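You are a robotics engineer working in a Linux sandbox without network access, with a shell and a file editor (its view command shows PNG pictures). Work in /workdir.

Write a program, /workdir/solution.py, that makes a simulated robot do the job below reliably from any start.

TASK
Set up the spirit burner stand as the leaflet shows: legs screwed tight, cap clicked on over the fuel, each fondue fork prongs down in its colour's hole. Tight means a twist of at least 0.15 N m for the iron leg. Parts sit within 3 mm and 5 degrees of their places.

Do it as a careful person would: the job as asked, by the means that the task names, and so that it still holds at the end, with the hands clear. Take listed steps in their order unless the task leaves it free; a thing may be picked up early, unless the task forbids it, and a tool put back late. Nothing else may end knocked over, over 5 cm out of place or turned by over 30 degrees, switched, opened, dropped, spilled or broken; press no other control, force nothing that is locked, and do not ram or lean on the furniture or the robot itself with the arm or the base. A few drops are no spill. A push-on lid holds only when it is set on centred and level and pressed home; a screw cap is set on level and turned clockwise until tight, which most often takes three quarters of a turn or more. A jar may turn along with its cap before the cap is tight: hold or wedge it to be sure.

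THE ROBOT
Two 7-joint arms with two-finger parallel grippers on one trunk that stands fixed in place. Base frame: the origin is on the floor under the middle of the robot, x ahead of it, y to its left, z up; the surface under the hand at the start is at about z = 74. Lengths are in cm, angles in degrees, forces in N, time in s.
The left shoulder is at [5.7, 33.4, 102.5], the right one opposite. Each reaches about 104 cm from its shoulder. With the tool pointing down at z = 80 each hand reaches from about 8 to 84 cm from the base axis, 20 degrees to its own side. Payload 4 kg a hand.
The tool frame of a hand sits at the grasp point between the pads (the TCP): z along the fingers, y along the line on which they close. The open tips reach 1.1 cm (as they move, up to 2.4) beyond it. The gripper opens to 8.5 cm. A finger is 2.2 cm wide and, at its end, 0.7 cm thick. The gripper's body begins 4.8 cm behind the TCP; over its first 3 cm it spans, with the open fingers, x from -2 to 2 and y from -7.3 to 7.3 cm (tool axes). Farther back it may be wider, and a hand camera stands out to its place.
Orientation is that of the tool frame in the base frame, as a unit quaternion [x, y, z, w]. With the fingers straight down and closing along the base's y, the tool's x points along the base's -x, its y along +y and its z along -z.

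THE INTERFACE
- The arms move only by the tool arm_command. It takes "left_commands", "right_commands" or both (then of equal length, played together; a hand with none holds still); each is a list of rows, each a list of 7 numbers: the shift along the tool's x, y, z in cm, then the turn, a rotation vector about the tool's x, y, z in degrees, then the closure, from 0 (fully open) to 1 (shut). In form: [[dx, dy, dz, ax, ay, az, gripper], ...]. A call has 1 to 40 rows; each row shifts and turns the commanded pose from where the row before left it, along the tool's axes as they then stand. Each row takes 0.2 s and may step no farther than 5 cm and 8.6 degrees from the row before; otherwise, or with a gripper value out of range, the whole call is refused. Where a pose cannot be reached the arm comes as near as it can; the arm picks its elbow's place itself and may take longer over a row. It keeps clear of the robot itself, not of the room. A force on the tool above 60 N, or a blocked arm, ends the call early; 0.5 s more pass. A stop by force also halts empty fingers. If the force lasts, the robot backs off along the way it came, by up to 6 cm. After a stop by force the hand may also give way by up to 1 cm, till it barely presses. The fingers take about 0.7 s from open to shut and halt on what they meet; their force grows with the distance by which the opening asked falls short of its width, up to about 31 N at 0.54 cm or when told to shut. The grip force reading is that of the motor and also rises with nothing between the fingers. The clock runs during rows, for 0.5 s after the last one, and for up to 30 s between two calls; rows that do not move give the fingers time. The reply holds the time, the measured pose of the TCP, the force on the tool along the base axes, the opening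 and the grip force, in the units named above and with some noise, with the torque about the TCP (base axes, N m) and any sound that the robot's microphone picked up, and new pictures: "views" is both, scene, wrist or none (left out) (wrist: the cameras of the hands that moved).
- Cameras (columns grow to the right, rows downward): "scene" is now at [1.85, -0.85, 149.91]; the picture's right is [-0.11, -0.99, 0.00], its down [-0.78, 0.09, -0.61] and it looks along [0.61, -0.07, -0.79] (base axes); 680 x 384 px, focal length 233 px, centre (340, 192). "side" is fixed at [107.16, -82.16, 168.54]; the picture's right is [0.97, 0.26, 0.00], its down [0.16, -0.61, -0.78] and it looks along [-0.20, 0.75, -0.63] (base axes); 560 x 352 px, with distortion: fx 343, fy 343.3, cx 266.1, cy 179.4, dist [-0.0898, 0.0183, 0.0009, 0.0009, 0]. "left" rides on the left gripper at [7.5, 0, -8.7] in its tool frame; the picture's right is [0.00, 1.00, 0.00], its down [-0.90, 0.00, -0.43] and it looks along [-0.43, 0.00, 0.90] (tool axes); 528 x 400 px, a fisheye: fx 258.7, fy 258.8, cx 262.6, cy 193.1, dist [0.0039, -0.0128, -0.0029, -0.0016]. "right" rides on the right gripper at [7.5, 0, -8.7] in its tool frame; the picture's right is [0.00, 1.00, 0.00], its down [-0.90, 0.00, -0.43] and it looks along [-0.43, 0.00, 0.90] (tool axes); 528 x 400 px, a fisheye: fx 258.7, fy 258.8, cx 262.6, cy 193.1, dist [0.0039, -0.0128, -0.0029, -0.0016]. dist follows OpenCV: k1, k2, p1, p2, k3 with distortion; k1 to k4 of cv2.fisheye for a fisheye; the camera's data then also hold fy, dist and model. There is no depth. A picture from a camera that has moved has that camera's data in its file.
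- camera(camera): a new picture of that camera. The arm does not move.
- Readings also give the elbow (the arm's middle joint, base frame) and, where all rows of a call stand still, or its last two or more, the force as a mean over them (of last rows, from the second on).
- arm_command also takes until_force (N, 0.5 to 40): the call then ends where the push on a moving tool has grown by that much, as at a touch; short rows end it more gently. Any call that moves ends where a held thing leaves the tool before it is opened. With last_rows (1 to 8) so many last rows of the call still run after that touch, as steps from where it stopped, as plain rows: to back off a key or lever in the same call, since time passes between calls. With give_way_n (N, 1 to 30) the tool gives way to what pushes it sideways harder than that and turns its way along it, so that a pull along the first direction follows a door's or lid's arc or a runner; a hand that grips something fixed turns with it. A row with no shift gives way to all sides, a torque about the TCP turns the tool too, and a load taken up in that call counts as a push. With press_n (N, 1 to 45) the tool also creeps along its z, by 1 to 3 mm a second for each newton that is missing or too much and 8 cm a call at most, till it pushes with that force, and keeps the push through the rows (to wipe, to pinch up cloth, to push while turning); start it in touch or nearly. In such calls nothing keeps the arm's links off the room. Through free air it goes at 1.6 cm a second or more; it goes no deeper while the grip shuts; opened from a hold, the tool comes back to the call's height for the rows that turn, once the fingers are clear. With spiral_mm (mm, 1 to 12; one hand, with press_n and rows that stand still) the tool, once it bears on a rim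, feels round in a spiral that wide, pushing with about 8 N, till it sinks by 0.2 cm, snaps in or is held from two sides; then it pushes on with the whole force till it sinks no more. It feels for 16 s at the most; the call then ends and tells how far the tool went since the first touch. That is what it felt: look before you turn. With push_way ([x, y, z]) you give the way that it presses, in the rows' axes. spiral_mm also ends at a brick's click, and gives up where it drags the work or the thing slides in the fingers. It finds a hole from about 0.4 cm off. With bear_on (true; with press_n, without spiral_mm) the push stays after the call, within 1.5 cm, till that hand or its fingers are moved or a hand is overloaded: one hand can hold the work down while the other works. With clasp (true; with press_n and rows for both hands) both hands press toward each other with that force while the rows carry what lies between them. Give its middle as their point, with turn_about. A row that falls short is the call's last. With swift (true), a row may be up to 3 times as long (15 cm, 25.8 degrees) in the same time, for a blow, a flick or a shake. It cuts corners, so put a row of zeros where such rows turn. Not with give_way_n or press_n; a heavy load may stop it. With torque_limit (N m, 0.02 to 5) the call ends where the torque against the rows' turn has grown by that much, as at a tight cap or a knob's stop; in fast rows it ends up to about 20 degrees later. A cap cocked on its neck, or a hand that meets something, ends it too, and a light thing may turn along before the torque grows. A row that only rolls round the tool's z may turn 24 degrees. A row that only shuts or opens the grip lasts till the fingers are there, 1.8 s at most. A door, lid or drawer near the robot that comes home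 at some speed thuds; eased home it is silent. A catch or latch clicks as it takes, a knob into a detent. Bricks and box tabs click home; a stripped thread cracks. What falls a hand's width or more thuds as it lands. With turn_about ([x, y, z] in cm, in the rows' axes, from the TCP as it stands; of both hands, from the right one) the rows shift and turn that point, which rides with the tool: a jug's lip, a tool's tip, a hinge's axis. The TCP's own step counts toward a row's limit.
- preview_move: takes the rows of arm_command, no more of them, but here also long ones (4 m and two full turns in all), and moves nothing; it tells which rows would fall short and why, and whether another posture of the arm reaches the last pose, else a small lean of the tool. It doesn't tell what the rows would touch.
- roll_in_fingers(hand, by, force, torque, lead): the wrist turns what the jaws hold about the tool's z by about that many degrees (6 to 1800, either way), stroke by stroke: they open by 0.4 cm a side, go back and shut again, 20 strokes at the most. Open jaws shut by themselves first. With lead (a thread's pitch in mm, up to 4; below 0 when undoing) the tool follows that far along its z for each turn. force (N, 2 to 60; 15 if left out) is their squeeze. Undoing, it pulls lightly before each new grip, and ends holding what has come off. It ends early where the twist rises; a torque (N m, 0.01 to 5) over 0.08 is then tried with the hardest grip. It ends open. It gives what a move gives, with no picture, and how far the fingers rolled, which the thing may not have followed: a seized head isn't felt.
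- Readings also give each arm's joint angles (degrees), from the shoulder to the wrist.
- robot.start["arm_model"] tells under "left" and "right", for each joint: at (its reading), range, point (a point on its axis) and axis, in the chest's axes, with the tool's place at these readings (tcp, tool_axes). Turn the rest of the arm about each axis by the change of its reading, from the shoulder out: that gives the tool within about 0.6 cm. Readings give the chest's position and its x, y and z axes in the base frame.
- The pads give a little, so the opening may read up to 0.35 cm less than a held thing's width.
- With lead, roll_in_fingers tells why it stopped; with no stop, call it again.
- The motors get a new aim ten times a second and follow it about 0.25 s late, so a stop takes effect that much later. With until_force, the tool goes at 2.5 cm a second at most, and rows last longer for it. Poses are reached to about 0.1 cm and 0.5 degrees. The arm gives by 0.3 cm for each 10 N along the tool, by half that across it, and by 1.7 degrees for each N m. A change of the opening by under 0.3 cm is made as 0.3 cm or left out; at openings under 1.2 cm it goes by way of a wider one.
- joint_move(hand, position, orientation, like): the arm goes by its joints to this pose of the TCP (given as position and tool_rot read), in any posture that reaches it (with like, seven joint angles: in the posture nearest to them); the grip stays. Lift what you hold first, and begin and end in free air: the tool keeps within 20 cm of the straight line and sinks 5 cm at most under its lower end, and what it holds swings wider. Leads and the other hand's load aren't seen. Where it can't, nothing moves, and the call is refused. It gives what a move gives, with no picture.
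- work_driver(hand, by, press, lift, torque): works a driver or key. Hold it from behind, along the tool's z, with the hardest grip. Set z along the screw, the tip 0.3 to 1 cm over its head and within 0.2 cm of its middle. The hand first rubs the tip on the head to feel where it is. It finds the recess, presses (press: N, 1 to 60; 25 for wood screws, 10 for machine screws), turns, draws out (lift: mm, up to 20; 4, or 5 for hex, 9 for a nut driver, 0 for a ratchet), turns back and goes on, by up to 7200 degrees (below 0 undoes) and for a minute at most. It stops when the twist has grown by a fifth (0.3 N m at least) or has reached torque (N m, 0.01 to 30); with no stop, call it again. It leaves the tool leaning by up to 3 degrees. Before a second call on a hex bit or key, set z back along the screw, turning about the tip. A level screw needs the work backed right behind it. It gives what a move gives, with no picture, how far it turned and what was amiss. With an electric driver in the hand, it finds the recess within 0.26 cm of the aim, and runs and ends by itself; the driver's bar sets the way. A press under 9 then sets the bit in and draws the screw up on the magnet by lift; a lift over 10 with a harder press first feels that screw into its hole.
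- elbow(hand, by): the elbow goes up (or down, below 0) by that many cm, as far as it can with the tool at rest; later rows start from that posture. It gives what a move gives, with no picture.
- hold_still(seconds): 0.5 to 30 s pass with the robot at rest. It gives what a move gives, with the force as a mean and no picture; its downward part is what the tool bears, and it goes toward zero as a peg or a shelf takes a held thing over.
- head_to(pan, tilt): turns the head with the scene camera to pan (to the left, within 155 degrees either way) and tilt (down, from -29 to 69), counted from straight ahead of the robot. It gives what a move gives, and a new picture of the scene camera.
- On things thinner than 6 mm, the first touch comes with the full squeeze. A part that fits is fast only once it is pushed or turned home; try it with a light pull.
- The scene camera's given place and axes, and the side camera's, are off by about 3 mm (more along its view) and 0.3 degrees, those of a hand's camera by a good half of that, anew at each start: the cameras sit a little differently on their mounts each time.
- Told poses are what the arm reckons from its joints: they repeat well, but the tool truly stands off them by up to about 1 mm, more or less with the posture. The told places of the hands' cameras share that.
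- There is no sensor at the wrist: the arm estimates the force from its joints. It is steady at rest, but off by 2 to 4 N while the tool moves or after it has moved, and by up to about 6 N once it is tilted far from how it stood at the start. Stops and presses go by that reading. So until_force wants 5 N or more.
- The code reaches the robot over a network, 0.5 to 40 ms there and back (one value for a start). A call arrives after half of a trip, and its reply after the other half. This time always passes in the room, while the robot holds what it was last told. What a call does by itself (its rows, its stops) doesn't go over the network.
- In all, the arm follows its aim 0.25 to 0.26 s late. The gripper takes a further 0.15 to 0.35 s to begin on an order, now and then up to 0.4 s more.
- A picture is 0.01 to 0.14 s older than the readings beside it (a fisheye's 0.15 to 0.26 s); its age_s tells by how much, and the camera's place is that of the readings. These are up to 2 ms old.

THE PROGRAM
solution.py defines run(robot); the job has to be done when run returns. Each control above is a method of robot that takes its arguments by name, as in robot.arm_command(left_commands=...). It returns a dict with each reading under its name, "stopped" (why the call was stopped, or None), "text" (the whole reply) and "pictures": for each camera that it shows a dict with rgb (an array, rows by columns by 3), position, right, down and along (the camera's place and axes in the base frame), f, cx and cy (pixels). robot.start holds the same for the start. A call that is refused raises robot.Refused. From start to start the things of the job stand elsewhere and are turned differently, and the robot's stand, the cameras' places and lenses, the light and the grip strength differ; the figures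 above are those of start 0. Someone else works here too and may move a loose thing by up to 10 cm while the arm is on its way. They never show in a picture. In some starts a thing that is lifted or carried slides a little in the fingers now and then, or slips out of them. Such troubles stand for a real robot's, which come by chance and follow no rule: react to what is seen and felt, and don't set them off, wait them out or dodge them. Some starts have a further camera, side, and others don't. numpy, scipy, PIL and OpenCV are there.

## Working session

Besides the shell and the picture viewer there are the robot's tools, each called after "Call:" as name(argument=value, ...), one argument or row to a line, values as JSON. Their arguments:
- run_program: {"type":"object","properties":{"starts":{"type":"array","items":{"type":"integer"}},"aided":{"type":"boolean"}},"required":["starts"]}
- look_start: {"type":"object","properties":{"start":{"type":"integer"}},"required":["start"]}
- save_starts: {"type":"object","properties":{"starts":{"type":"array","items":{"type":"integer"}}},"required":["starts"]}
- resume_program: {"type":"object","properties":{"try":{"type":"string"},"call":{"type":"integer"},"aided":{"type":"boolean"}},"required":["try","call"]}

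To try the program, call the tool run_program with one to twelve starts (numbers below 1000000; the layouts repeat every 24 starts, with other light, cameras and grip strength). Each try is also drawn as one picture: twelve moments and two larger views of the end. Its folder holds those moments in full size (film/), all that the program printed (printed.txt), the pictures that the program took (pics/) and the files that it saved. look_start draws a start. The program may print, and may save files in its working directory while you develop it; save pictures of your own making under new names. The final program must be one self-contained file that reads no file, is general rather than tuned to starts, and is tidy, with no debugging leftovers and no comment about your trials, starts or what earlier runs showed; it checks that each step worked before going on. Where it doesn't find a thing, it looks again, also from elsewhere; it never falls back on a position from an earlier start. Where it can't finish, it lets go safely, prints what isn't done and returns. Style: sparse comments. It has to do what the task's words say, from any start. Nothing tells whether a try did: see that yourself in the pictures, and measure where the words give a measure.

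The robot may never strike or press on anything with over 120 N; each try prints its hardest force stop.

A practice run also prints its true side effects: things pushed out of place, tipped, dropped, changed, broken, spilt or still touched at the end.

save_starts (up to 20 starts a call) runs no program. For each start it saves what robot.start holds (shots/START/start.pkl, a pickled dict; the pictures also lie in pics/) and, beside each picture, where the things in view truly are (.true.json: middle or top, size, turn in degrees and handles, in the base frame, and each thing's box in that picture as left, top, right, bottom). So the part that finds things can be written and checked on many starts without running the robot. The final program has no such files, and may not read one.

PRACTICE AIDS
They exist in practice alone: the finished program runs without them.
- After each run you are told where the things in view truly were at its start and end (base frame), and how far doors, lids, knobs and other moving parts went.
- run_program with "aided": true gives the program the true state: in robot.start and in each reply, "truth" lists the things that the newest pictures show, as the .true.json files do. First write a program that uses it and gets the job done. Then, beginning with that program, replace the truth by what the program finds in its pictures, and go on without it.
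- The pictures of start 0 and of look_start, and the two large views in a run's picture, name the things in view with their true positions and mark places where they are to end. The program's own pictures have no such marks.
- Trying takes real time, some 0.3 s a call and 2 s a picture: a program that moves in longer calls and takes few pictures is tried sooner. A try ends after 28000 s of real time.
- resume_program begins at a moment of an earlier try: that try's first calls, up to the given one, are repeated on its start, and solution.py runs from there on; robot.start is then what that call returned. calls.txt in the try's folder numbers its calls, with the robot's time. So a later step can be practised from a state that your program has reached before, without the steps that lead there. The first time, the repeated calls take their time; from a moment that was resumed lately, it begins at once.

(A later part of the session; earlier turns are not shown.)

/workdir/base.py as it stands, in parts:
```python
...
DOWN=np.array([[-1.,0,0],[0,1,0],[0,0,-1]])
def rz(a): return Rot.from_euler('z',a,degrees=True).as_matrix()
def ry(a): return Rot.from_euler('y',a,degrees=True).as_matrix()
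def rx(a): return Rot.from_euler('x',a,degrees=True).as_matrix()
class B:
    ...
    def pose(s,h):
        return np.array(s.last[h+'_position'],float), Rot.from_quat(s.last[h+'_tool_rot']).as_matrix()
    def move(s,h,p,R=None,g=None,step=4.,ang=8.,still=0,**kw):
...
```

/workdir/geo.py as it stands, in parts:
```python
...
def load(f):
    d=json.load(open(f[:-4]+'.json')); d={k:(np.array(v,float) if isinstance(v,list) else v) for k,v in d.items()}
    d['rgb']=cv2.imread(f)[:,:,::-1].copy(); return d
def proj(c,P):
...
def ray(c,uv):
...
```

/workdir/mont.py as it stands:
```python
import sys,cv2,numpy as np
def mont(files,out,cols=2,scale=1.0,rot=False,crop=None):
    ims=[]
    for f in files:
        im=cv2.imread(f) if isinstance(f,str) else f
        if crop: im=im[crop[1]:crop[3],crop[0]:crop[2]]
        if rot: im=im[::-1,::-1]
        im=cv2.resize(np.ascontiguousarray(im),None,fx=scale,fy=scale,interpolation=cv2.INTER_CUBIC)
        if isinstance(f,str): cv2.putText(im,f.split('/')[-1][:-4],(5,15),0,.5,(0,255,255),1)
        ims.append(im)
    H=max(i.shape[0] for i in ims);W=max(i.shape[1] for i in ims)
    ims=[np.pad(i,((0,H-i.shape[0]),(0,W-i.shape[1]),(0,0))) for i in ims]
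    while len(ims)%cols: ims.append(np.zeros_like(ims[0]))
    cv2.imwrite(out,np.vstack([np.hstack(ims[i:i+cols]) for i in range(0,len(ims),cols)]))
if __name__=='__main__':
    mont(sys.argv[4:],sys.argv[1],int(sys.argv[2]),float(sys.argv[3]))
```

View /workdir/v/a.png

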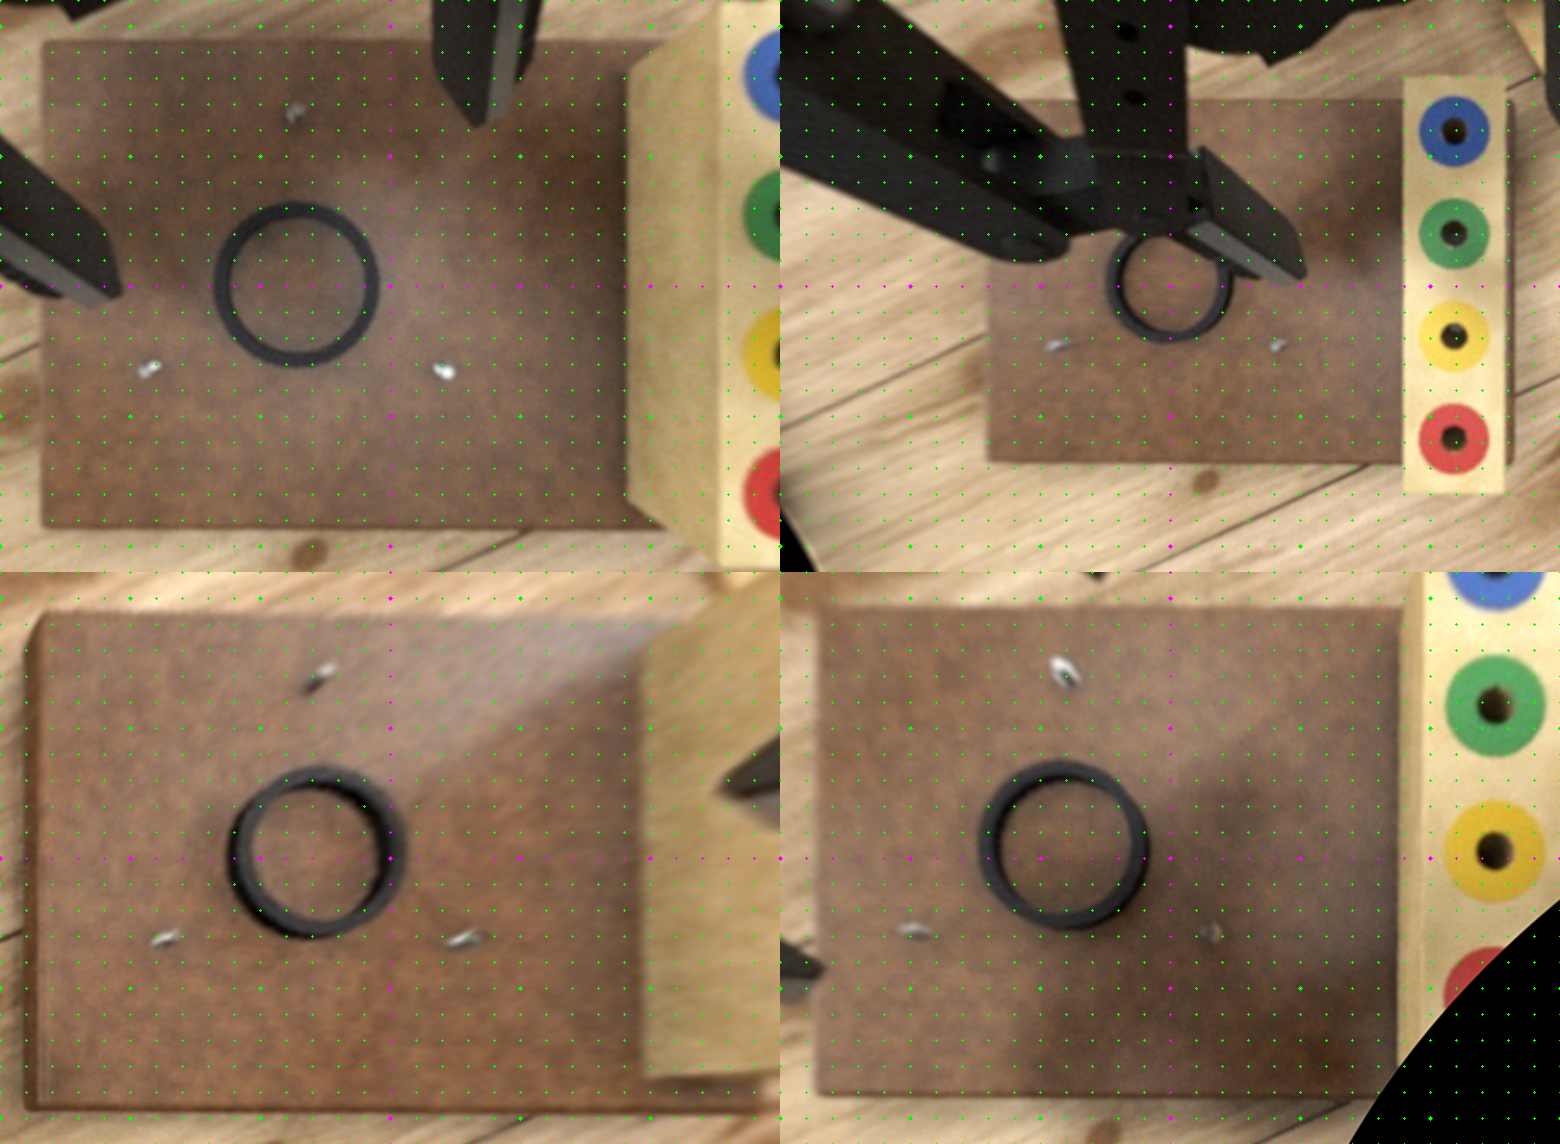

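View /workdir/v/b.png

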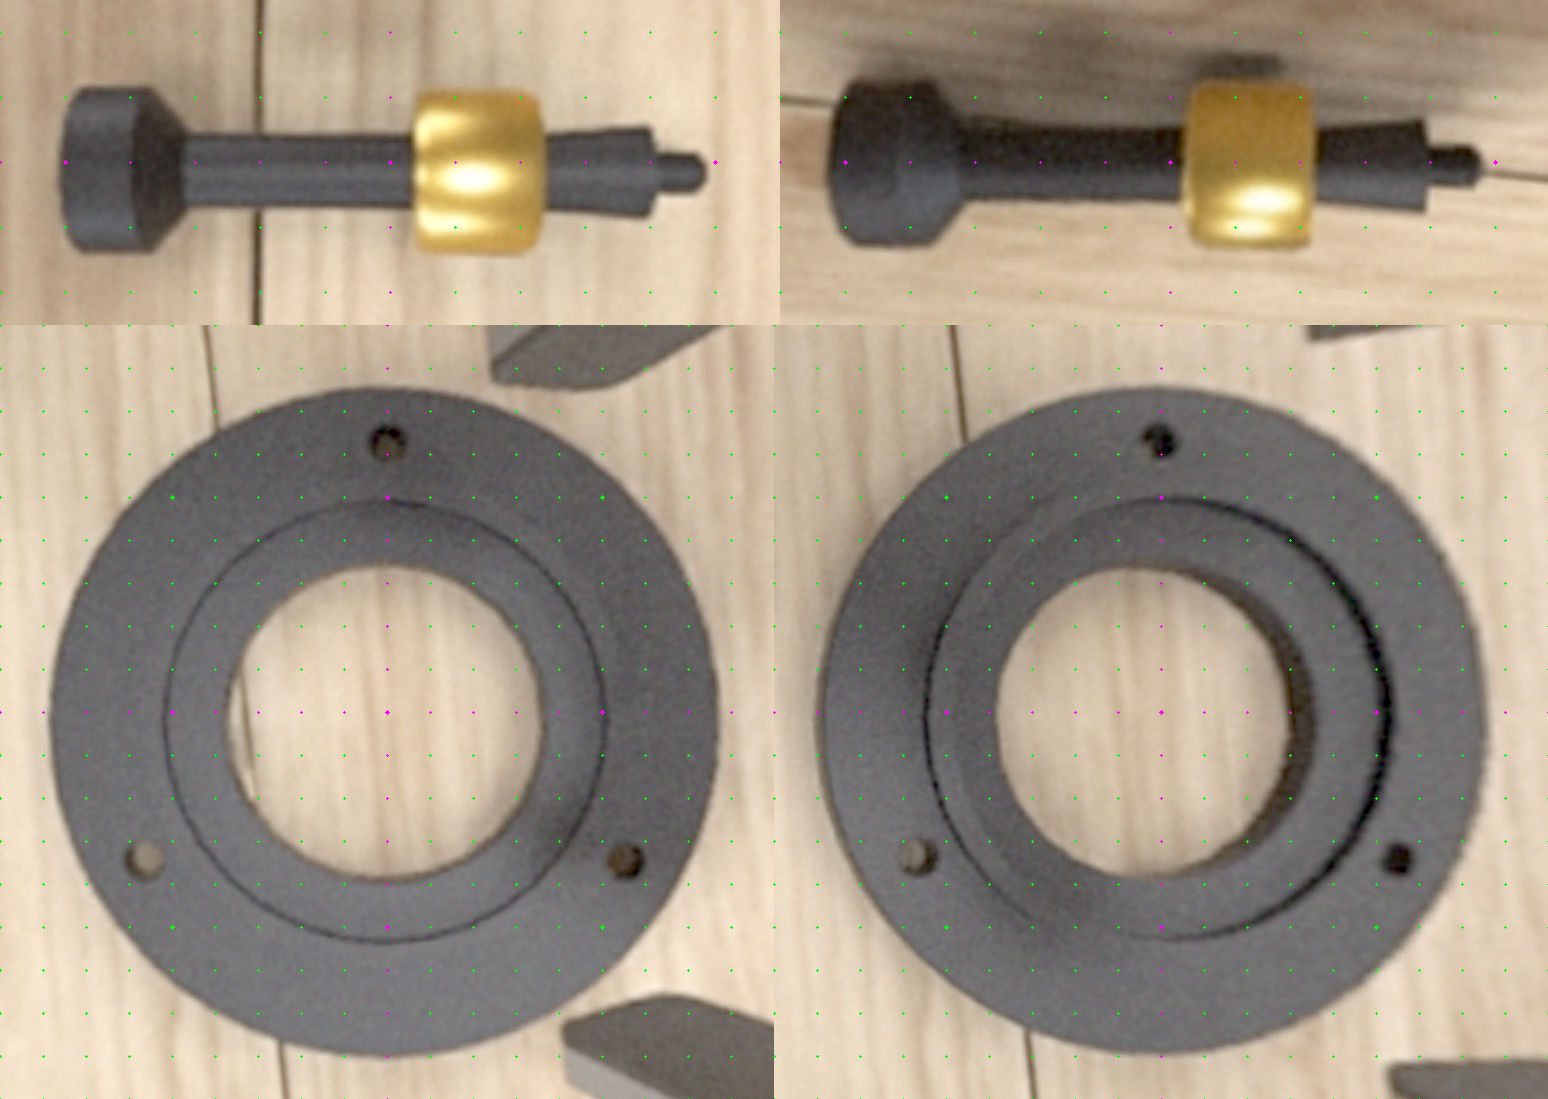

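```bash
cd /workdir; cat base.py > solution.py; cat >> solution.py <<'E'
import pickle
def run(robot):
    b=B(robot); log=[]
    for h,c in (('right',np.array([52,-30,74.])),('left',np.array([52,30,74.]))):
        s=1 if h=='left' else -1
        for yaw,tx,ty,d in [(0,0,0,20),(0,-25,0,17),(60,0,0,18),(120,0,0,18),(180,0,-25,20),(180,0,0,20),(90,0,-25,20),(0,0,-25,22)]:
            R=ry(ty)@rx(tx*s)@rz(yaw)@DOWN
            if abs(np.degrees(Rot.from_matrix(b.pose(h)[1].T@R).magnitude()))>170: print('big')
            r=b.move(h,c-R[:,2]*d,R,still=2,views='wrist')
            print('   ',r[h+'_joint angles'])
            log.append((h,r))
        r=b.move(h,[45,35*s,100],DOWN,still=2)
    h='left'
    for i in range(3):
        r=robot.arm_command(left_commands=[[0,0,0,0,0,0,0]]*2); print('still',r['left_position'],r['left_tool_rot'])
    for i in range(6):
        r=robot.arm_command(left_commands=[[0.03,0,0,0,0.1,0,0]]); print('small',r['left_position'],r['left_tool_rot'],r['clock'])
    r=robot.preview_move(left_commands=[[-50,0,0,0,0,0,0],[0,0,0,0,0,170,0]]); print(r)
    r=robot.preview_move(left_commands=[[-5,0,0,0,0,0,0],[0,0,0,0,0,-170,0]]); print(r)
    r=robot.preview_move(left_commands=[[-5,0,0,0,0,0,0],[0,0,0,0,0,100,0]]); print(r)
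    for g in (.2,.4,.6,.8,1):
        r=robot.arm_command(left_commands=[[0,0,0,0,0,0,g]],views='wrist'); print(g,r['left_opening'],r['left_finger_force'],r['clock']); log.append((h,r))
    r=robot.camera(camera='left'); print({k:v for k,v in r.items() if k!='pictures'}, {k:v for k,v in r['pictures']['left'].items() if k!='rgb'})
    r=robot.head_to(pan=0,tilt=55); print(r['text'])
    pickle.dump((robot.start,log),open('log.pkl','wb'))
E
```

```text
(no output)
```

Call:
run_program(
  starts=[15,39,14],
  aided=true,
)

```text
start 15: the program ran to its end; ended at 52 s after 37 calls; force stops 0; side effects: none; picture: runs/006_start15/film.png
truly, at the start (base frame, cm): fondue board middle [45.9, 2.6, 77.5], turned -60.0 degrees; burner cup middle [66.1, -11.6, 75.2], turned -178.0 degrees; fuel tin middle [74.9, -32.2, 75.4], turned -68.0 degrees; pot ring middle [48.4, 41.8, 74.7], turned 84.0 degrees; small caquelon middle [77.1, 43.2, 77.4], turned -70.0 degrees; red dipping fork middle [60.6, -19.5, 76.1], turned -98.0 degrees; yellow dipping fork middle [59.9, -23.6, 76.1], turned -98.0 degrees; green dipping fork middle [59.3, -27.8, 76.1], turned -98.0 degrees; blue dipping fork middle [58.7, -32.0, 76.1], turned -98.0 degrees; iron leg middle [79.1, 21.6, 75.3], turned 84.0 degrees; iron leg middle [38.8, 25.7, 75.3], turned -100.0 degrees; iron leg middle [49.1, 26.2, 75.3], turned 164.0 degrees; burner cap middle [53.4, -40.4, 75.1], turned 176.0 degrees; fork rest middle [57.7, -25.4, 75.0], turned -98.0 degrees
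truly, at the end (base frame, cm): fondue board middle [45.9, 2.6, 77.5], turned -60.0 degrees; burner cup middle [66.1, -11.6, 75.2], turned -178.0 degrees; fuel tin middle [74.9, -32.2, 75.4], turned -68.0 degrees; pot ring middle [48.4, 41.8, 74.7], turned 84.0 degrees; small caquelon middle [77.1, 43.2, 77.4], turned -70.0 degrees; red dipping fork middle [60.6, -19.5, 76.1], turned -98.0 degrees; yellow dipping fork middle [59.9, -23.6, 76.1], turned -98.0 degrees; green dipping fork middle [59.3, -27.8, 76.1], turned -98.0 degrees; blue dipping fork middle [58.7, -32.0, 76.1], turned -98.0 degrees; iron leg middle [79.1, 21.6, 75.3], turned 84.0 degrees; iron leg middle [38.8, 25.7, 75.3], turned -100.0 degrees; iron leg middle [49.1, 26.2, 75.3], turned 164.0 degrees; burner cap middle [53.4, -40.4, 75.1], turned 176.0 degrees; fork rest middle [57.7, -25.4, 75.0], turned -98.0 degrees
ame': 'pot ring', 'centre': [48.4, 41.8, 74.7], 'size': [15.6, 15.6, 1.5], 'yaw': 84.0, 'tilt': 0, 'foot_top_z': [74.0, 75.5]}, {'name': 'small caquelon', 'centre': [77.1, 43.2, 77.4], 'size': [19.8, 12.9, 6.8], 'yaw': -70.0, 'tilt': 0, 'foot_top_z': [74.0, 80.8]}, {'name': 'red dipping fork', 'centre': [60.6, -19.5, 76.1], 'size': [1.1, 1.1, 22.0], 'yaw': -98.0, 'tilt': 90, 'foot_top_z': [75.6, 76.7]}, {'name': 'yellow dipping fork', 'centre': [59.9, -23.6, 76.1], 'size': [1.1, 1.1, 22.0], 'yaw': -98.0, 'tilt': 90, 'foot_top_z': [75.6, 76.7]}, {'name': 'green dipping fork', 'centre': [59.3, -27.8, 76.1], 'size': [1.1, 1.1, 22.0], 'yaw': -98.0, 'tilt': 90, 'foot_top_z': [75.6, 76.7]}, {'name': 'blue dipping fork', 'centre': [58.7, -32.0, 76.1], 'size': [1.1, 1.1, 22.0], 'yaw': -98.0, 'tilt': 90, 'foot_top_z': [75.6, 76.7]}, {'name': 'iron leg', 'centre': [79.1, 21.6, 75.3], 'size':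 [2.6, 2.6, 9.4], 'yaw': 84.0, 'tilt': 90, 'foot_top_z': [74.0, 76.6]}, {'name': 'iron leg', 'centre': [38.8, 25.7, 75.3], 'size': [2.6, 2.6, 9.4], 'yaw': -100.0, 'tilt': 90, 'foot_top_z': [74.0, 76.6]}, {'name': 'iron leg', 'centre': [49.1, 26.2, 75.3], 'size': [2.6, 2.6, 9.4], 'yaw': 164.0, 'tilt': 90, 'foot_top_z': [74.0, 76.6]}, {'name': 'burner cap', 'centre': [53.4, -40.4, 75.1], 'size': [5.7, 5.7, 2.2], 'yaw': 176.0, 'tilt': 0, 'foot_top_z': [74.0, 76.2]}, {'name': 'fork rest', 'centre': [57.7, -25.4, 75.0], 'size': [17.0, 17.0, 1.9], 'yaw': -98.0, 'tilt': 0, 'foot_top_z': [74.0, 75.9]}]} {'position': array([ 37.43,  34.9 , 108.77]), 'right': array([0., 1., 0.]), 'down': array([ 0.91, -0.  ,  0.42]), 'along': array([ 0.42,  0.  , -0.91]), 'f': 258.7, 'cx': 262.6, 'cy': 193.1, 'fy': 258.8, 'dist': array([ 0.  , -0.01, -0.  , -0.  ]), 'model': 'fisheye', 'age_s': 0.238}
clock: 51.9
left_position: [44.86, 34.92, 99.96]
left_tool_rot: [-0.001, 1.0, 0.001, -0.005]
left_force: [0.9, -0.5, 0.3]
left_moment: [0.03, 0.1, 0.01]
left_opening: 0.0
left_finger_force: 23.5
left_joint angles: [-39.7, 21.2, -50.2, 97.7, 17.3, 69.9, 165.1]
left_elbow: [16.93, 42.99, 141.9]
right_position: [44.95, -35.01, 100.02]
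right_tool_rot: [0.002, 1.0, -0.001, 0.002]
right_force: [-1.2, -1.7, 1.4]
right_moment: [0.28, -0.11, -0.1]
right_opening: 8.51
right_finger_force: 0.1
right_joint angles: [-48.6, 60.4, -109.1, 98.0, 57.5, 102.2, 121.7]
right_elbow: [29.0, -61.09, 123.8]
chest position: [0.0, 0.01, 102.48]
chest axes: [[1.0, 0.0, 0.0], [0.0, 1.0, 0.0], [0.0, 0.0, 1.0]]
head pan, tilt: [0.0, 54.9]

start 39: the program ran to its end; ended at 50 s after 37 calls; force stops 0; side effects: none; picture: runs/006_start39/film.png
truly, at the start (base frame, cm): fondue board middle [45.9, 2.6, 77.5], turned -60.0 degrees; burner cup middle [66.1, -11.6, 75.2], turned -178.0 degrees; fuel tin middle [74.9, -32.2, 75.4], turned -68.0 degrees; pot ring middle [48.4, 41.8, 74.7], turned 84.0 degrees; small caquelon middle [77.1, 43.2, 77.4], turned -70.0 degrees; red dipping fork middle [60.6, -19.5, 76.1], turned -98.0 degrees; yellow dipping fork middle [59.9, -23.6, 76.1], turned -98.0 degrees; green dipping fork middle [59.3, -27.8, 76.1], turned -98.0 degrees; blue dipping fork middle [58.7, -32.0, 76.1], turned -98.0 degrees; iron leg middle [79.1, 21.6, 75.3], turned 84.0 degrees; iron leg middle [38.8, 25.7, 75.3], turned -100.0 degrees; iron leg middle [49.1, 26.2, 75.3], turned 164.0 degrees; burner cap middle [53.4, -40.4, 75.1], turned 176.0 degrees; fork rest middle [57.7, -25.4, 75.0], turned -98.0 degrees
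truly, at the end (base frame, cm): fondue board middle [45.9, 2.6, 77.5], turned -60.0 degrees; burner cup middle [66.1, -11.6, 75.2], turned -178.0 degrees; fuel tin middle [74.9, -32.2, 75.4], turned -68.0 degrees; pot ring middle [48.4, 41.8, 74.7], turned 84.0 degrees; small caquelon middle [77.1, 43.2, 77.4], turned -70.0 degrees; red dipping fork middle [60.6, -19.5, 76.1], turned -98.0 degrees; yellow dipping fork middle [59.9, -23.6, 76.1], turned -98.0 degrees; green dipping fork middle [59.3, -27.8, 76.1], turned -98.0 degrees; blue dipping fork middle [58.7, -32.0, 76.1], turned -98.0 degrees; iron leg middle [79.1, 21.6, 75.3], turned 84.0 degrees; iron leg middle [38.8, 25.7, 75.3], turned -100.0 degrees; iron leg middle [49.1, 26.2, 75.3], turned 164.0 degrees; burner cap middle [53.4, -40.4, 75.1], turned 176.0 degrees; fork rest middle [57.7, -25.4, 75.0], turned -98.0 degrees
}, {'name': 'pot ring', 'centre': [48.4, 41.8, 74.7], 'size': [15.6, 15.6, 1.5], 'yaw': 84.0, 'tilt': 0, 'foot_top_z': [74.0, 75.5]}, {'name': 'small caquelon', 'centre': [77.1, 43.2, 77.4], 'size': [19.8, 12.9, 6.8], 'yaw': -70.0, 'tilt': 0, 'foot_top_z': [74.0, 80.8]}, {'name': 'red dipping fork', 'centre': [60.6, -19.5, 76.1], 'size': [1.1, 1.1, 22.0], 'yaw': -98.0, 'tilt': 90, 'foot_top_z': [75.6, 76.7]}, {'name': 'yellow dipping fork', 'centre': [59.9, -23.6, 76.1], 'size': [1.1, 1.1, 22.0], 'yaw': -98.0, 'tilt': 90, 'foot_top_z': [75.6, 76.7]}, {'name': 'green dipping fork', 'centre': [59.3, -27.8, 76.1], 'size': [1.1, 1.1, 22.0], 'yaw': -98.0, 'tilt': 90, 'foot_top_z': [75.6, 76.7]}, {'name': 'blue dipping fork', 'centre': [58.7, -32.0, 76.1], 'size': [1.1, 1.1, 22.0], 'yaw': -98.0, 'tilt': 90, 'foot_top_z': [75.6, 76.7]}, {'name': 'iron leg', 'centre': [79.1, 21.6, 75.3], 'size':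 [2.6, 2.6, 9.4], 'yaw': 84.0, 'tilt': 90, 'foot_top_z': [74.0, 76.6]}, {'name': 'iron leg', 'centre': [38.8, 25.7, 75.3], 'size': [2.6, 2.6, 9.4], 'yaw': -100.0, 'tilt': 90, 'foot_top_z': [74.0, 76.6]}, {'name': 'iron leg', 'centre': [49.1, 26.2, 75.3], 'size': [2.6, 2.6, 9.4], 'yaw': 164.0, 'tilt': 90, 'foot_top_z': [74.0, 76.6]}, {'name': 'burner cap', 'centre': [53.4, -40.4, 75.1], 'size': [5.7, 5.7, 2.2], 'yaw': 176.0, 'tilt': 0, 'foot_top_z': [74.0, 76.2]}, {'name': 'fork rest', 'centre': [57.7, -25.4, 75.0], 'size': [17.0, 17.0, 1.9], 'yaw': -98.0, 'tilt': 0, 'foot_top_z': [74.0, 75.9]}]} {'position': array([ 37.43,  35.07, 108.8 ]), 'right': array([ 0.,  1., -0.]), 'down': array([0.91, 0.  , 0.42]), 'along': array([ 0.42, -0.  , -0.91]), 'f': 258.7, 'cx': 262.6, 'cy': 193.1, 'fy': 258.8, 'dist': array([ 0.  , -0.01, -0.  , -0.  ]), 'model': 'fisheye', 'age_s': 0.21}
clock: 49.9
left_position: [44.8, 35.0, 100.0]
left_tool_rot: [0.0, 1.0, -0.002, -0.006]
left_force: [2.0, -0.5, -0.4]
left_moment: [0.13, 0.36, 0.23]
left_opening: 0.0
left_finger_force: 20.0
left_joint angles: [-34.7, 19.0, -41.8, 97.8, 13.2, 69.0, 169.5]
left_elbow: [16.5, 41.1, 142.41]
right_position: [44.94, -34.98, 100.02]
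right_tool_rot: [-0.003, 1.0, 0.002, 0.002]
right_force: [0.2, 0.1, -0.6]
right_moment: [-0.18, 0.06, 0.07]
right_opening: 8.51
right_finger_force: 0.1
right_joint angles: [-48.3, 61.4, -110.0, 98.0, 58.0, 103.1, 121.6]
right_elbow: [29.3, -61.3, 123.2]
chest position: [0.02, 0.0, 102.48]
chest axes: [[1.0, 0.0, 0.0], [0.0, 1.0, 0.0], [0.0, 0.0, 1.0]]
head pan, tilt: [0.0, 55.0]

start 14: the program ran to its end; ended at 52 s after 37 calls; force stops 0; side effects: none; picture: runs/006_start14/film.png
truly, at the start (base frame, cm): fondue board middle [52.4, 1.9, 77.5], turned -82.0 degrees; burner cup middle [74.9, -7.6, 75.2], turned -117.0 degrees; fuel tin middle [71.6, -20.1, 75.4], turned -73.0 degrees; pot ring middle [47.4, 36.9, 74.7], turned -154.0 degrees; small caquelon middle [83.0, 41.2, 77.4], turned -87.0 degrees; red dipping fork middle [55.6, -18.4, 76.1], turned -99.0 degrees; yellow dipping fork middle [55.0, -22.6, 76.1], turned -99.0 degrees; green dipping fork middle [54.3, -26.7, 76.1], turned -99.0 degrees; blue dipping fork middle [53.7, -30.9, 76.1], turned -99.0 degrees; iron leg middle [39.2, 21.9, 75.3], turned -29.0 degrees; iron leg middle [67.9, 13.9, 75.3], turned -102.0 degrees; iron leg middle [70.5, 3.4, 75.3], turned 25.0 degrees; burner cap middle [79.6, -33.4, 75.1], turned -138.0 degrees; fork rest middle [52.7, -24.3, 75.0], turned -99.0 degrees
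truly, at the end (base frame, cm): fondue board middle [52.4, 1.9, 77.5], turned -82.0 degrees; burner cup middle [74.9, -7.6, 75.2], turned -117.0 degrees; fuel tin middle [71.6, -20.1, 75.4], turned -73.0 degrees; pot ring middle [47.4, 36.9, 74.7], turned -154.0 degrees; small caquelon middle [83.0, 41.2, 77.4], turned -87.0 degrees; red dipping fork middle [55.6, -18.4, 76.1], turned -99.0 degrees; yellow dipping fork middle [55.0, -22.6, 76.1], turned -99.0 degrees; green dipping fork middle [54.3, -26.7, 76.1], turned -99.0 degrees; blue dipping fork middle [53.7, -30.9, 76.1], turned -99.0 degrees; iron leg middle [39.2, 21.9, 75.3], turned -29.0 degrees; iron leg middle [67.9, 13.9, 75.3], turned -102.0 degrees; iron leg middle [70.5, 3.4, 75.3], turned 25.0 degrees; burner cap middle [79.6, -33.4, 75.1], turned -138.0 degrees; fork rest middle [52.7, -24.3, 75.0], turned -99.0 degrees
pot ring', 'centre': [47.4, 36.9, 74.7], 'size': [15.6, 15.6, 1.5], 'yaw': -154.0, 'tilt': 0, 'foot_top_z': [74.0, 75.5]}, {'name': 'small caquelon', 'centre': [83.0, 41.2, 77.4], 'size': [19.8, 12.9, 6.8], 'yaw': -87.0, 'tilt': 0, 'foot_top_z': [74.0, 80.8]}, {'name': 'red dipping fork', 'centre': [55.6, -18.4, 76.1], 'size': [1.1, 1.1, 22.0], 'yaw': -99.0, 'tilt': 90, 'foot_top_z': [75.6, 76.7]}, {'name': 'yellow dipping fork', 'centre': [55.0, -22.6, 76.1], 'size': [1.1, 1.1, 22.0], 'yaw': -99.0, 'tilt': 90, 'foot_top_z': [75.6, 76.7]}, {'name': 'green dipping fork', 'centre': [54.3, -26.7, 76.1], 'size': [1.1, 1.1, 22.0], 'yaw': -99.0, 'tilt': 90, 'foot_top_z': [75.6, 76.7]}, {'name': 'blue dipping fork', 'centre': [53.7, -30.9, 76.1], 'size': [1.1, 1.1, 22.0], 'yaw': -99.0, 'tilt': 90, 'foot_top_z': [75.6, 76.7]}, {'name': 'iron leg', 'centre': [39.2, 21.9, 75.3], 'size': [2.6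, 2.6, 9.4], 'yaw': -29.0, 'tilt': 90, 'foot_top_z': [74.0, 76.6]}, {'name': 'iron leg', 'centre': [67.9, 13.9, 75.3], 'size': [2.6, 2.6, 9.4], 'yaw': -102.0, 'tilt': 90, 'foot_top_z': [74.0, 76.6]}, {'name': 'iron leg', 'centre': [70.5, 3.4, 75.3], 'size': [2.6, 2.6, 9.4], 'yaw': 25.0, 'tilt': 90, 'foot_top_z': [74.0, 76.6]}, {'name': 'burner cap', 'centre': [79.6, -33.4, 75.1], 'size': [5.7, 5.7, 2.2], 'yaw': -138.0, 'tilt': 0, 'foot_top_z': [74.0, 76.2]}, {'name': 'fork rest', 'centre': [52.7, -24.3, 75.0], 'size': [17.0, 17.0, 1.9], 'yaw': -99.0, 'tilt': 0, 'foot_top_z': [74.0, 75.9]}]} {'position': array([ 37.48,  34.97, 108.76]), 'right': array([ 0.,  1., -0.]), 'down': array([0.91, 0.  , 0.42]), 'along': array([ 0.42, -0.  , -0.91]), 'f': 258.7, 'cx': 262.6, 'cy': 193.1, 'fy': 258.8, 'dist': array([ 0.  , -0.01, -0.  , -0.  ]), 'model': 'fisheye', 'age_s': 0.216}
clock: 52.1
left_position: [44.87, 35.0, 99.98]
left_tool_rot: [0.0, 1.0, -0.001, -0.006]
left_force: [-0.2, 0.4, 0.3]
left_moment: [-0.04, 0.08, -0.08]
left_opening: 0.0
left_finger_force: 29.9
left_joint angles: [-31.0, 18.1, -36.7, 97.8, 11.3, 68.7, 171.4]
left_elbow: [16.48, 40.11, 142.6]
right_position: [44.98, -34.99, 99.98]
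right_tool_rot: [-0.003, 1.0, 0.003, 0.003]
right_force: [0.7, 1.3, -1.3]
right_moment: [-0.32, -0.02, -0.05]
right_opening: 8.53
right_finger_force: 0.0
right_joint angles: [-48.4, 61.3, -109.9, 98.0, 58.0, 102.9, 121.8]
right_elbow: [29.31, -61.28, 123.21]
chest position: [-0.01, 0.02, 102.48]
chest axes: [[1.0, 0.0, 0.0], [0.0, 1.0, 0.0], [0.0, 0.0, 1.0]]
head pan, tilt: [-0.1, 55.0]
```

```bash
cd /workdir; head -56 runs/006_start15/printed.txt | cut -c1-900 | grep -v truth; grep -n "preview\|fall\|reach" runs/006_start15/printed.txt | sed "s/'truth.*//" | cut -c1-1500; cat runs/006_start15/calls.txt | tr '\n' ';'; ls runs/006_start15
```

```text
right -> [ 52. -30.  94.] err [-0.07  0.02 -0.08] 0.0 t 2.1
    [-18.2, 30.4, -33.4, 92.1, 18.2, 63.0, 160.0]
right -> [ 52.   -37.18  89.41] err [ 0.07 -0.03  0.02] 0.07 t 3.8
    [-53.4, 50.6, -59.8, 91.1, 19.5, 61.5, 175.0]
right -> [ 52. -30.  92.] err [0.   0.07 0.  ] 0.26 t 6.6
    [-33.2, 78.2, -111.2, 93.2, 76.2, 109.8, 175.3]
right -> [ 52. -30.  92.] err [-0.12  0.04 -0.06] 57.58 t 7.4
    [-30.4, 83.4, -118.1, 93.5, 80.7, 117.4, 175.4]
right -> [ 43.55 -30.    92.13] err [ 8.32  0.15 -0.19] 119.19 t 8.1
    [-30.3, 83.3, -117.9, 93.5, 80.6, 117.4, 175.2]
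right -> [ 52. -30.  94.] err [-0.22  0.12 -2.05] 117.07 t 8.8
    [-30.4, 83.3, -118.0, 93.7, 80.5, 117.4, 175.5]
right -> [ 43.55 -30.    92.13] err [-0.04  0.04  0.02] 0.34 t 10.7
    [-39.7, 75.2, -120.6, 133.0, 83.5, 104.3, 175.2]
right -> [ 42.7  -30.    93.94] err [ 0.04  0.04 -0.08] 0.23 t 14.0
    [-47.1, 64.2, -115.9, 131.8, 78.9, 90.2, 89.4]
right -> [ 45. -35. 100.] err [-0.06 -0.02  0.03] 0.32 t 15.7
left -> [52. 30. 94.] err [ 0.   -0.01  0.01] 0.0 t 17.8
    [-29.7, 37.5, -55.3, 91.5, 32.6, 68.4, 147.6]
left -> [52.   37.18 89.41] err [-0.01 -0.    0.02] 0.23 t 19.5
    [-56.4, 56.0, -69.4, 91.3, 28.9, 64.3, 166.9]
left -> [52. 30. 92.] err [ 0.02 -0.05  0.06] 0.11 t 22.2
    [-23.2, 34.5, -42.4, 93.4, 25.5, 62.3, 93.7]
left -> [52. 30. 92.] err [-0.02  0.09 -0.05] 0.41 t 24.8
    [-14.1, 30.6, -26.4, 93.8, 14.9, 59.4, 43.2]
left -> [43.55 30.   92.13] err [-0.03 -0.05 -0.06] 0.24 t 27.5
    [-0.6, 6.5, -8.1, 134.0, 15.5, 15.1, -21.2]
left -> [52. 30. 94.] err [ 0.07  0.06 -0.04] 0.11 t 29.3
    [-2.1, 26.8, -8.3, 92.4, 4.2, 61.1, -7.3]
left -> [43.55 30.   92.13] err [-0.02 -0.05  0.05] 0.2 t 32.6
    [-15.8, 7.3, -24.7, 133.3, 23.6, 16.3, 60.7]
left -> [42.7  30.   93.94] err [ 0.01  0.02 -0.04] 0.31 t 35.9
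    [-40.4, 5.8, -49.8, 132.2, 22.9, 20.4, 151.7]
left -> [ 45.  35. 100.] err [ 0.02 -0.06 -0.02] 0.28 t 37.7
still [45.01, 34.94, 99.98] [-0.001, 1.0, 0.002, -0.001]
still [45.01, 34.94, 99.98] [-0.001, 1.0, 0.002, -0.001]
still [45.01, 34.94, 99.98] [-0.001, 1.0, 0.002, -0.001]
small [45.01, 34.94, 99.98] [-0.001, 1.0, 0.002, -0.001] 41.1
small [44.89, 34.93, 99.97] [-0.001, 1.0, 0.002, -0.001] 41.8
small [44.93, 34.92, 99.97] [-0.001, 1.0, 0.001, -0.005] 42.5
small [44.91, 34.93, 99.97] [-0.001, 1.0, 0.001, -0.005] 43.2
small [44.83, 34.93, 99.97] [-0.001, 1.0, 0.002, -0.005] 43.9
small [44.86, 34.92, 99.95] [-0.001, 1.0, 0.001, -0.005] 44.6
0.2 6.84 0.0 45.9
0.4 5.13 0.2 47.2
0.6 3.43 0.1 48.6
0.8 1.72 0.1 49.7
1 0.0 23.2 50.8
clock: 51.9
left_position: [44.86, 34.92, 99.96]
left_tool_rot: [-0.001, 1.0, 0.001, -0.005]
left_force: [0.9, -0.5, 0.3]
44:{'stopped': None, 'text': 'left hand would fall short: row 1, 2 (row 1: joint 7 at its end (1 is at the shoulder); short by 21.8 cm and 0.0 degrees; no clear posture reaches the last pose from here)', 'left hand would fall short': 'row 1, 2 (row 1: joint 7 at its end (1 is at the shoulder); short by 21.8 cm and 0.0 degrees; no clear posture reaches the last pose from here)', 
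45:{'stopped': None, 'text': 'every row is in reach', 'every row is in reach': '', 
46:{'stopped': None, 'text': 'left hand would fall short: row 2 (row 2: joint 6, 7 at its end (1 is at the shoulder); short by 0.1 cm and 45.0 degrees; another posture of the arm reaches the last pose)', 'left hand would fall short': 'row 2 (row 2: joint 6, 7 at its end (1 is at the shoulder); short by 0.1 cm and 45.0 degrees; another posture of the arm reaches the last pose)', 
1 2.1 s arm_command;2 3.8 s arm_command;3 6.6 s arm_command;4 7.4 s arm_command;5 8.1 s arm_command;6 8.8 s arm_command;7 10.7 s arm_command;8 14.0 s arm_command;9 15.7 s arm_command;10 17.8 s arm_command;11 19.5 s arm_command;12 22.2 s arm_command;13 24.8 s arm_command;14 27.5 s arm_command;15 29.3 s arm_command;16 32.6 s arm_command;17 35.9 s arm_command;18 37.7 s arm_command;19 38.6 s arm_command;20 39.5 s arm_command;21 40.4 s arm_command;22 41.1 s arm_command;23 41.8 s arm_command;24 42.5 s arm_command;25 43.2 s arm_command;26 43.9 s arm_command;27 44.6 s arm_command;28 44.6 s preview_move;29 44.6 s preview_move;30 44.6 s preview_move;31 45.9 s arm_command;32 47.2 s arm_command;33 48.6 s arm_command;34 49.7 s arm_command;35 50.8 s arm_command;36 50.8 s camera;37 51.9 s head_to;calls.txt
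film
film.png
log.pkl
pics
printed.txt
solution.py
```

```bash
cd /workdir; cat > cal0.py <<'E'
from geo import *
import pickle,sys,time
from mont import mont
def ortho(c,x0,y0,n,s,z):
    g=(np.arange(n))/s
    P=np.stack(np.broadcast_arrays(x0+g[None,:],y0+g[:,None],z),-1)
    m=proj(c,P).astype(np.float32)
    im=cv2.remap(c['rgb'],m[...,0],m[...,1],cv2.INTER_CUBIC)
    d=P-c['position'];L=np.linalg.norm(d,axis=-1)
    ok=(m[...,0]>3)&(m[...,0]<524)&(m[...,1]>3)&(m[...,1]<396)&(np.hypot(m[...,0]-c['cx'],m[...,1]-c['cy'])<255)&(L<48)&(-d[...,2]/L>.6)
    return im,ok
def shifted(c,e):
    c=dict(c);A=np.array([c['right'],c['down'],c['along']]).T
    c['position']=c['position']+A@e[:3]
    A=A@Rot.from_rotvec(e[3:6]).as_matrix()
    c['right'],c['down'],c['along']=A.T
    return c
def hit(c,uv,z):
    r=ray(c,uv);return c['position']+r*((z-c['position'][2])/r[...,2])[...,None]
def matches(C,cen,z,s=10,half=14,rng=7):
    n=int(56*s);x0,y0=cen[0]-28,cen[1]-28
    O=[]
    for c in C:
        im,ok=ortho(c,x0,y0,n,s,z);f=np.log(im.astype(np.float32)+8)
        med=np.median(f[ok&(im.max(2)>70)],0);d=f-med
        tab=ok&(np.abs(d[...,0]-d[...,1])<.13)&(np.abs(d[...,2]-d[...,1])<.2)&(d[...,1]>-.8)
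        tab=cv2.morphologyEx(tab.astype(np.uint8),cv2.MORPH_CLOSE,np.ones((5,5)))
        tab=cv2.erode(tab,np.ones((2*half+7,)*2),borderValue=0)
        g=f.mean(2);g=cv2.GaussianBlur(g,(0,0),1.2)-cv2.GaussianBlur(g,(0,0),4)
        O.append((g,tab))
    M=[]
    for i in range(len(C)):
        gy,gx=np.gradient(O[i][0])
        for j in range(i+1,len(C)):
            both=O[i][1]&O[j][1]
            for y in range(half+rng,n-half-rng,20):
                for x in range(half+rng,n-half-rng,20):
                    if not both[y,x]: continue
                    w=np.s_[y-half:y+half+1,x-half:x+half+1]
                    r=cv2.matchTemplate(O[j][0][y-half-rng:y+half+rng+1,x-half-rng:x+half+rng+1],O[i][0][w],cv2.TM_CCOEFF_NORMED)
                    _,v,_,(a,b)=cv2.minMaxLoc(r)
                    if v<.75 or not(0<a<2*rng and 0<b<2*rng): continue
                    H=-np.array([[r[b,a+1]+r[b,a-1]-2*v,(r[b+1,a+1]+r[b-1,a-1]-r[b+1,a-1]-r[b-1,a+1])/4],[0,r[b+1,a]+r[b-1,a]-2*v]]);H[1,0]=H[0,1]
                    if np.linalg.eigvalsh(H)[0]<.004: continue
                    d=np.linalg.solve(H,[(r[b,a+1]-r[b,a-1])/2,(r[b+1,a]-r[b-1,a])/2])
                    if np.abs(d).max()>1.5: continue
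                    P=np.array([x0+x/s,y0+y/s,z]);Q=P+[(a-rng+d[0])/s,(b-rng+d[1])/s,0]
                    M.append((i,j,*proj(C[i],P),*proj(C[j],Q),*(np.linalg.cholesky(H/(1.03-v)).T).ravel()))
    return np.array(M)
from scipy.optimize import least_squares
def calib(C,cen,free=True,zs=.3):
    x=np.zeros(7+6*len(C))
    def cams(x): return [shifted(c,(x[:6]+x[7+6*k:13+6*k])*[1,1,1,.01745,.01745,.01745]) for k,c in enumerate(C)]
    for it in range(2):
        M=matches(cams(x),cen,74+x[6],rng=8 if it==0 else 3)
        I,J=M[:,0].astype(int),M[:,1].astype(int);W=M[:,6:].reshape(-1,2,2)
        def err(x):
            cs=cams(x);A=np.zeros((len(M),3));Bq=A.copy()
            for k,c in enumerate(cs):
                A[I==k]=hit(c,M[I==k,2:4],74+x[6]);Bq[J==k]=hit(c,M[J==k,4:6],74+x[6])
            return (A-Bq)[:,:2]
        def res(x):
            e=np.einsum('nij,nj->ni',W,err(x))/.02
            e=e/np.sqrt(1+(e*e).sum(1,keepdims=True)/2)
            return np.r_[e.ravel()*.5,x[:3]/.2,x[3:6]/.2,x[6]/zs,(x[7:].reshape(-1,6)/([.03,.03,.03,.04,.04,.04] if free else 1e-4)).ravel()]
        if it==0:
            def res0(x):
                e=np.einsum('nij,nj->ni',W,err(np.r_[x,np.zeros(6*len(C))]))/.1
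                return np.r_[e.ravel(),x/.2]
            x[:7]=least_squares(res0,x[:7],loss='soft_l1').x
        x=least_squares(res,x).x
    print(len(M),'cam',x[:6].round(3),'z',round(74+x[6],3),'med err',np.median(np.linalg.norm(err(x),axis=1)).round(3),'perview rms',x[7:].reshape(-1,6).std(0))
    return x
if __name__=='__main__':
  np.set_printoptions(precision=3)
  for s in (15,39,14):
    st,log=pickle.load(open(f'runs/006_start{s}/log.pkl','rb'))
    C=[r['pictures']['left'] for h,r in log if h=='left'][:8]
    t=time.time()
    calib(C,[52,30]);calib(C,[52,30],False);calib(C[::2],[52,30]);calib(C[1::2],[52,30]);print(time.time()-t)
E
python3 cal0.py
```

```text
3281 cam [ 0.162  0.121  0.156  0.001 -0.06   0.14 ] z 74.052 med err 0.023 perview rms [0.015 0.015 0.026 0.028 0.041 0.053]
3373 cam [ 0.174  0.257 -0.493  0.067 -0.148  0.515] z 73.983 med err 0.044 perview rms [0. 0. 0. 0. 0. 0.]
1009 cam [ 0.157  0.134  0.07   0.028 -0.039  0.114] z 74.009 med err 0.019 perview rms [0.013 0.012 0.022 0.008 0.035 0.025]
477 cam [ 0.172  0.135  0.065 -0.002 -0.083  0.116] z 74.014 med err 0.028 perview rms [0.013 0.015 0.008 0.016 0.022 0.066]
28.65342950820923
3486 cam [ 0.198  0.138  0.243 -0.004  0.005  0.185] z 74.05 med err 0.019 perview rms [0.017 0.015 0.021 0.03  0.039 0.043]
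3422 cam [0.193 0.085 0.463 0.016 0.008 0.177] z 73.965 med err 0.044 perview rms [0. 0. 0. 0. 0. 0.]
993 cam [0.189 0.152 0.145 0.018 0.011 0.206] z 73.984 med err 0.018 perview rms [0.012 0.015 0.013 0.013 0.031 0.014]
540 cam [ 0.216  0.18   0.098  0.011 -0.031  0.19 ] z 74.041 med err 0.021 perview rms [0.008 0.008 0.009 0.015 0.026 0.056]
50.486428022384644
3318 cam [ 0.073 -0.014  0.44   0.077 -0.123  0.135] z 74.065 med err 0.025 perview rms [0.022 0.016 0.022 0.042 0.044 0.049]
3285 cam [ 0.042 -0.071  0.781  0.153 -0.032 -0.174] z 73.97 med err 0.057 perview rms [0. 0. 0. 0. 0. 0.]
948 cam [ 0.076  0.038  0.187  0.11  -0.089  0.099] z 74.02 med err 0.023 perview rms [0.02  0.019 0.03  0.014 0.026 0.014]
503 cam [ 0.062  0.011  0.236  0.035 -0.133  0.167] z 74.068 med err 0.029 perview rms [0.017 0.022 0.013 0.03  0.041 0.062]
26.464358806610107
```

```bash
cd /workdir; cat > t1.py <<'E'
from cal0 import *
ims=[]
for s,e in ((15,[.16,.125,.1,0,-.06,.13]),(14,[.07,.02,.22,.07,-.11,.13])):
    st,log=pickle.load(open(f'runs/006_start{s}/log.pkl','rb'))
    L=[r for h,r in log if h=='left']
    for k,sel in ((0,L[:8]),(10,L[10:11])):
        r=L[k];c=shifted(r['pictures']['left'],np.array(e)*[1,1,1,.01745,.01745,.01745])
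        R=Rot.from_quat(r['left_tool_rot']).as_matrix();p=np.array(r['left_position'])
        c0=r['pictures']['left'];print(R.T@(c0['position']-p),R.T@c0['along'],R.T@c0['right'])
        im=np.mean([x['pictures']['left']['rgb'] for x in sel],0)
        im=(255*(im/255)**.55).astype(np.uint8)[:,:,::-1]
        S=2.6
        im=cv2.resize(im,None,fx=S,fy=S,interpolation=cv2.INTER_CUBIC)
        o=r['left_opening']/2;zt=1.1 if k==0 else 2.3
        for sy in (-1,1):
            for P in ([1.1,o,zt],[-1.1,o,zt],[1.1,o+.7,zt],[1.1,o,zt-3.75],[-1.1,o,zt-3.75]):
                u=(proj(c,p+R@(np.array(P)*[1,sy,1]))+.5)*S-.5
                cv2.circle(im,tuple(np.round(u).astype(int)),2,(0,0,255),-1)
        ims.append(im[int(210*S):,int(0*S):])
mont(ims[:3],'v/a.png',1)
E
python3 t1.py
```

```text
[ 7.53  0.   -8.7 ] [-0.43  0.    0.9 ] [-0.  1. -0.]
[ 7.51  0.01 -8.74] [-0.43  0.    0.9 ] [-0.  1. -0.]
[ 7.49 -0.04 -8.74] [-0.43 -0.    0.9 ] [-0.  1.  0.]
[ 7.49 -0.06 -8.69] [-0.43 -0.    0.9 ] [-0.  1.  0.]
```

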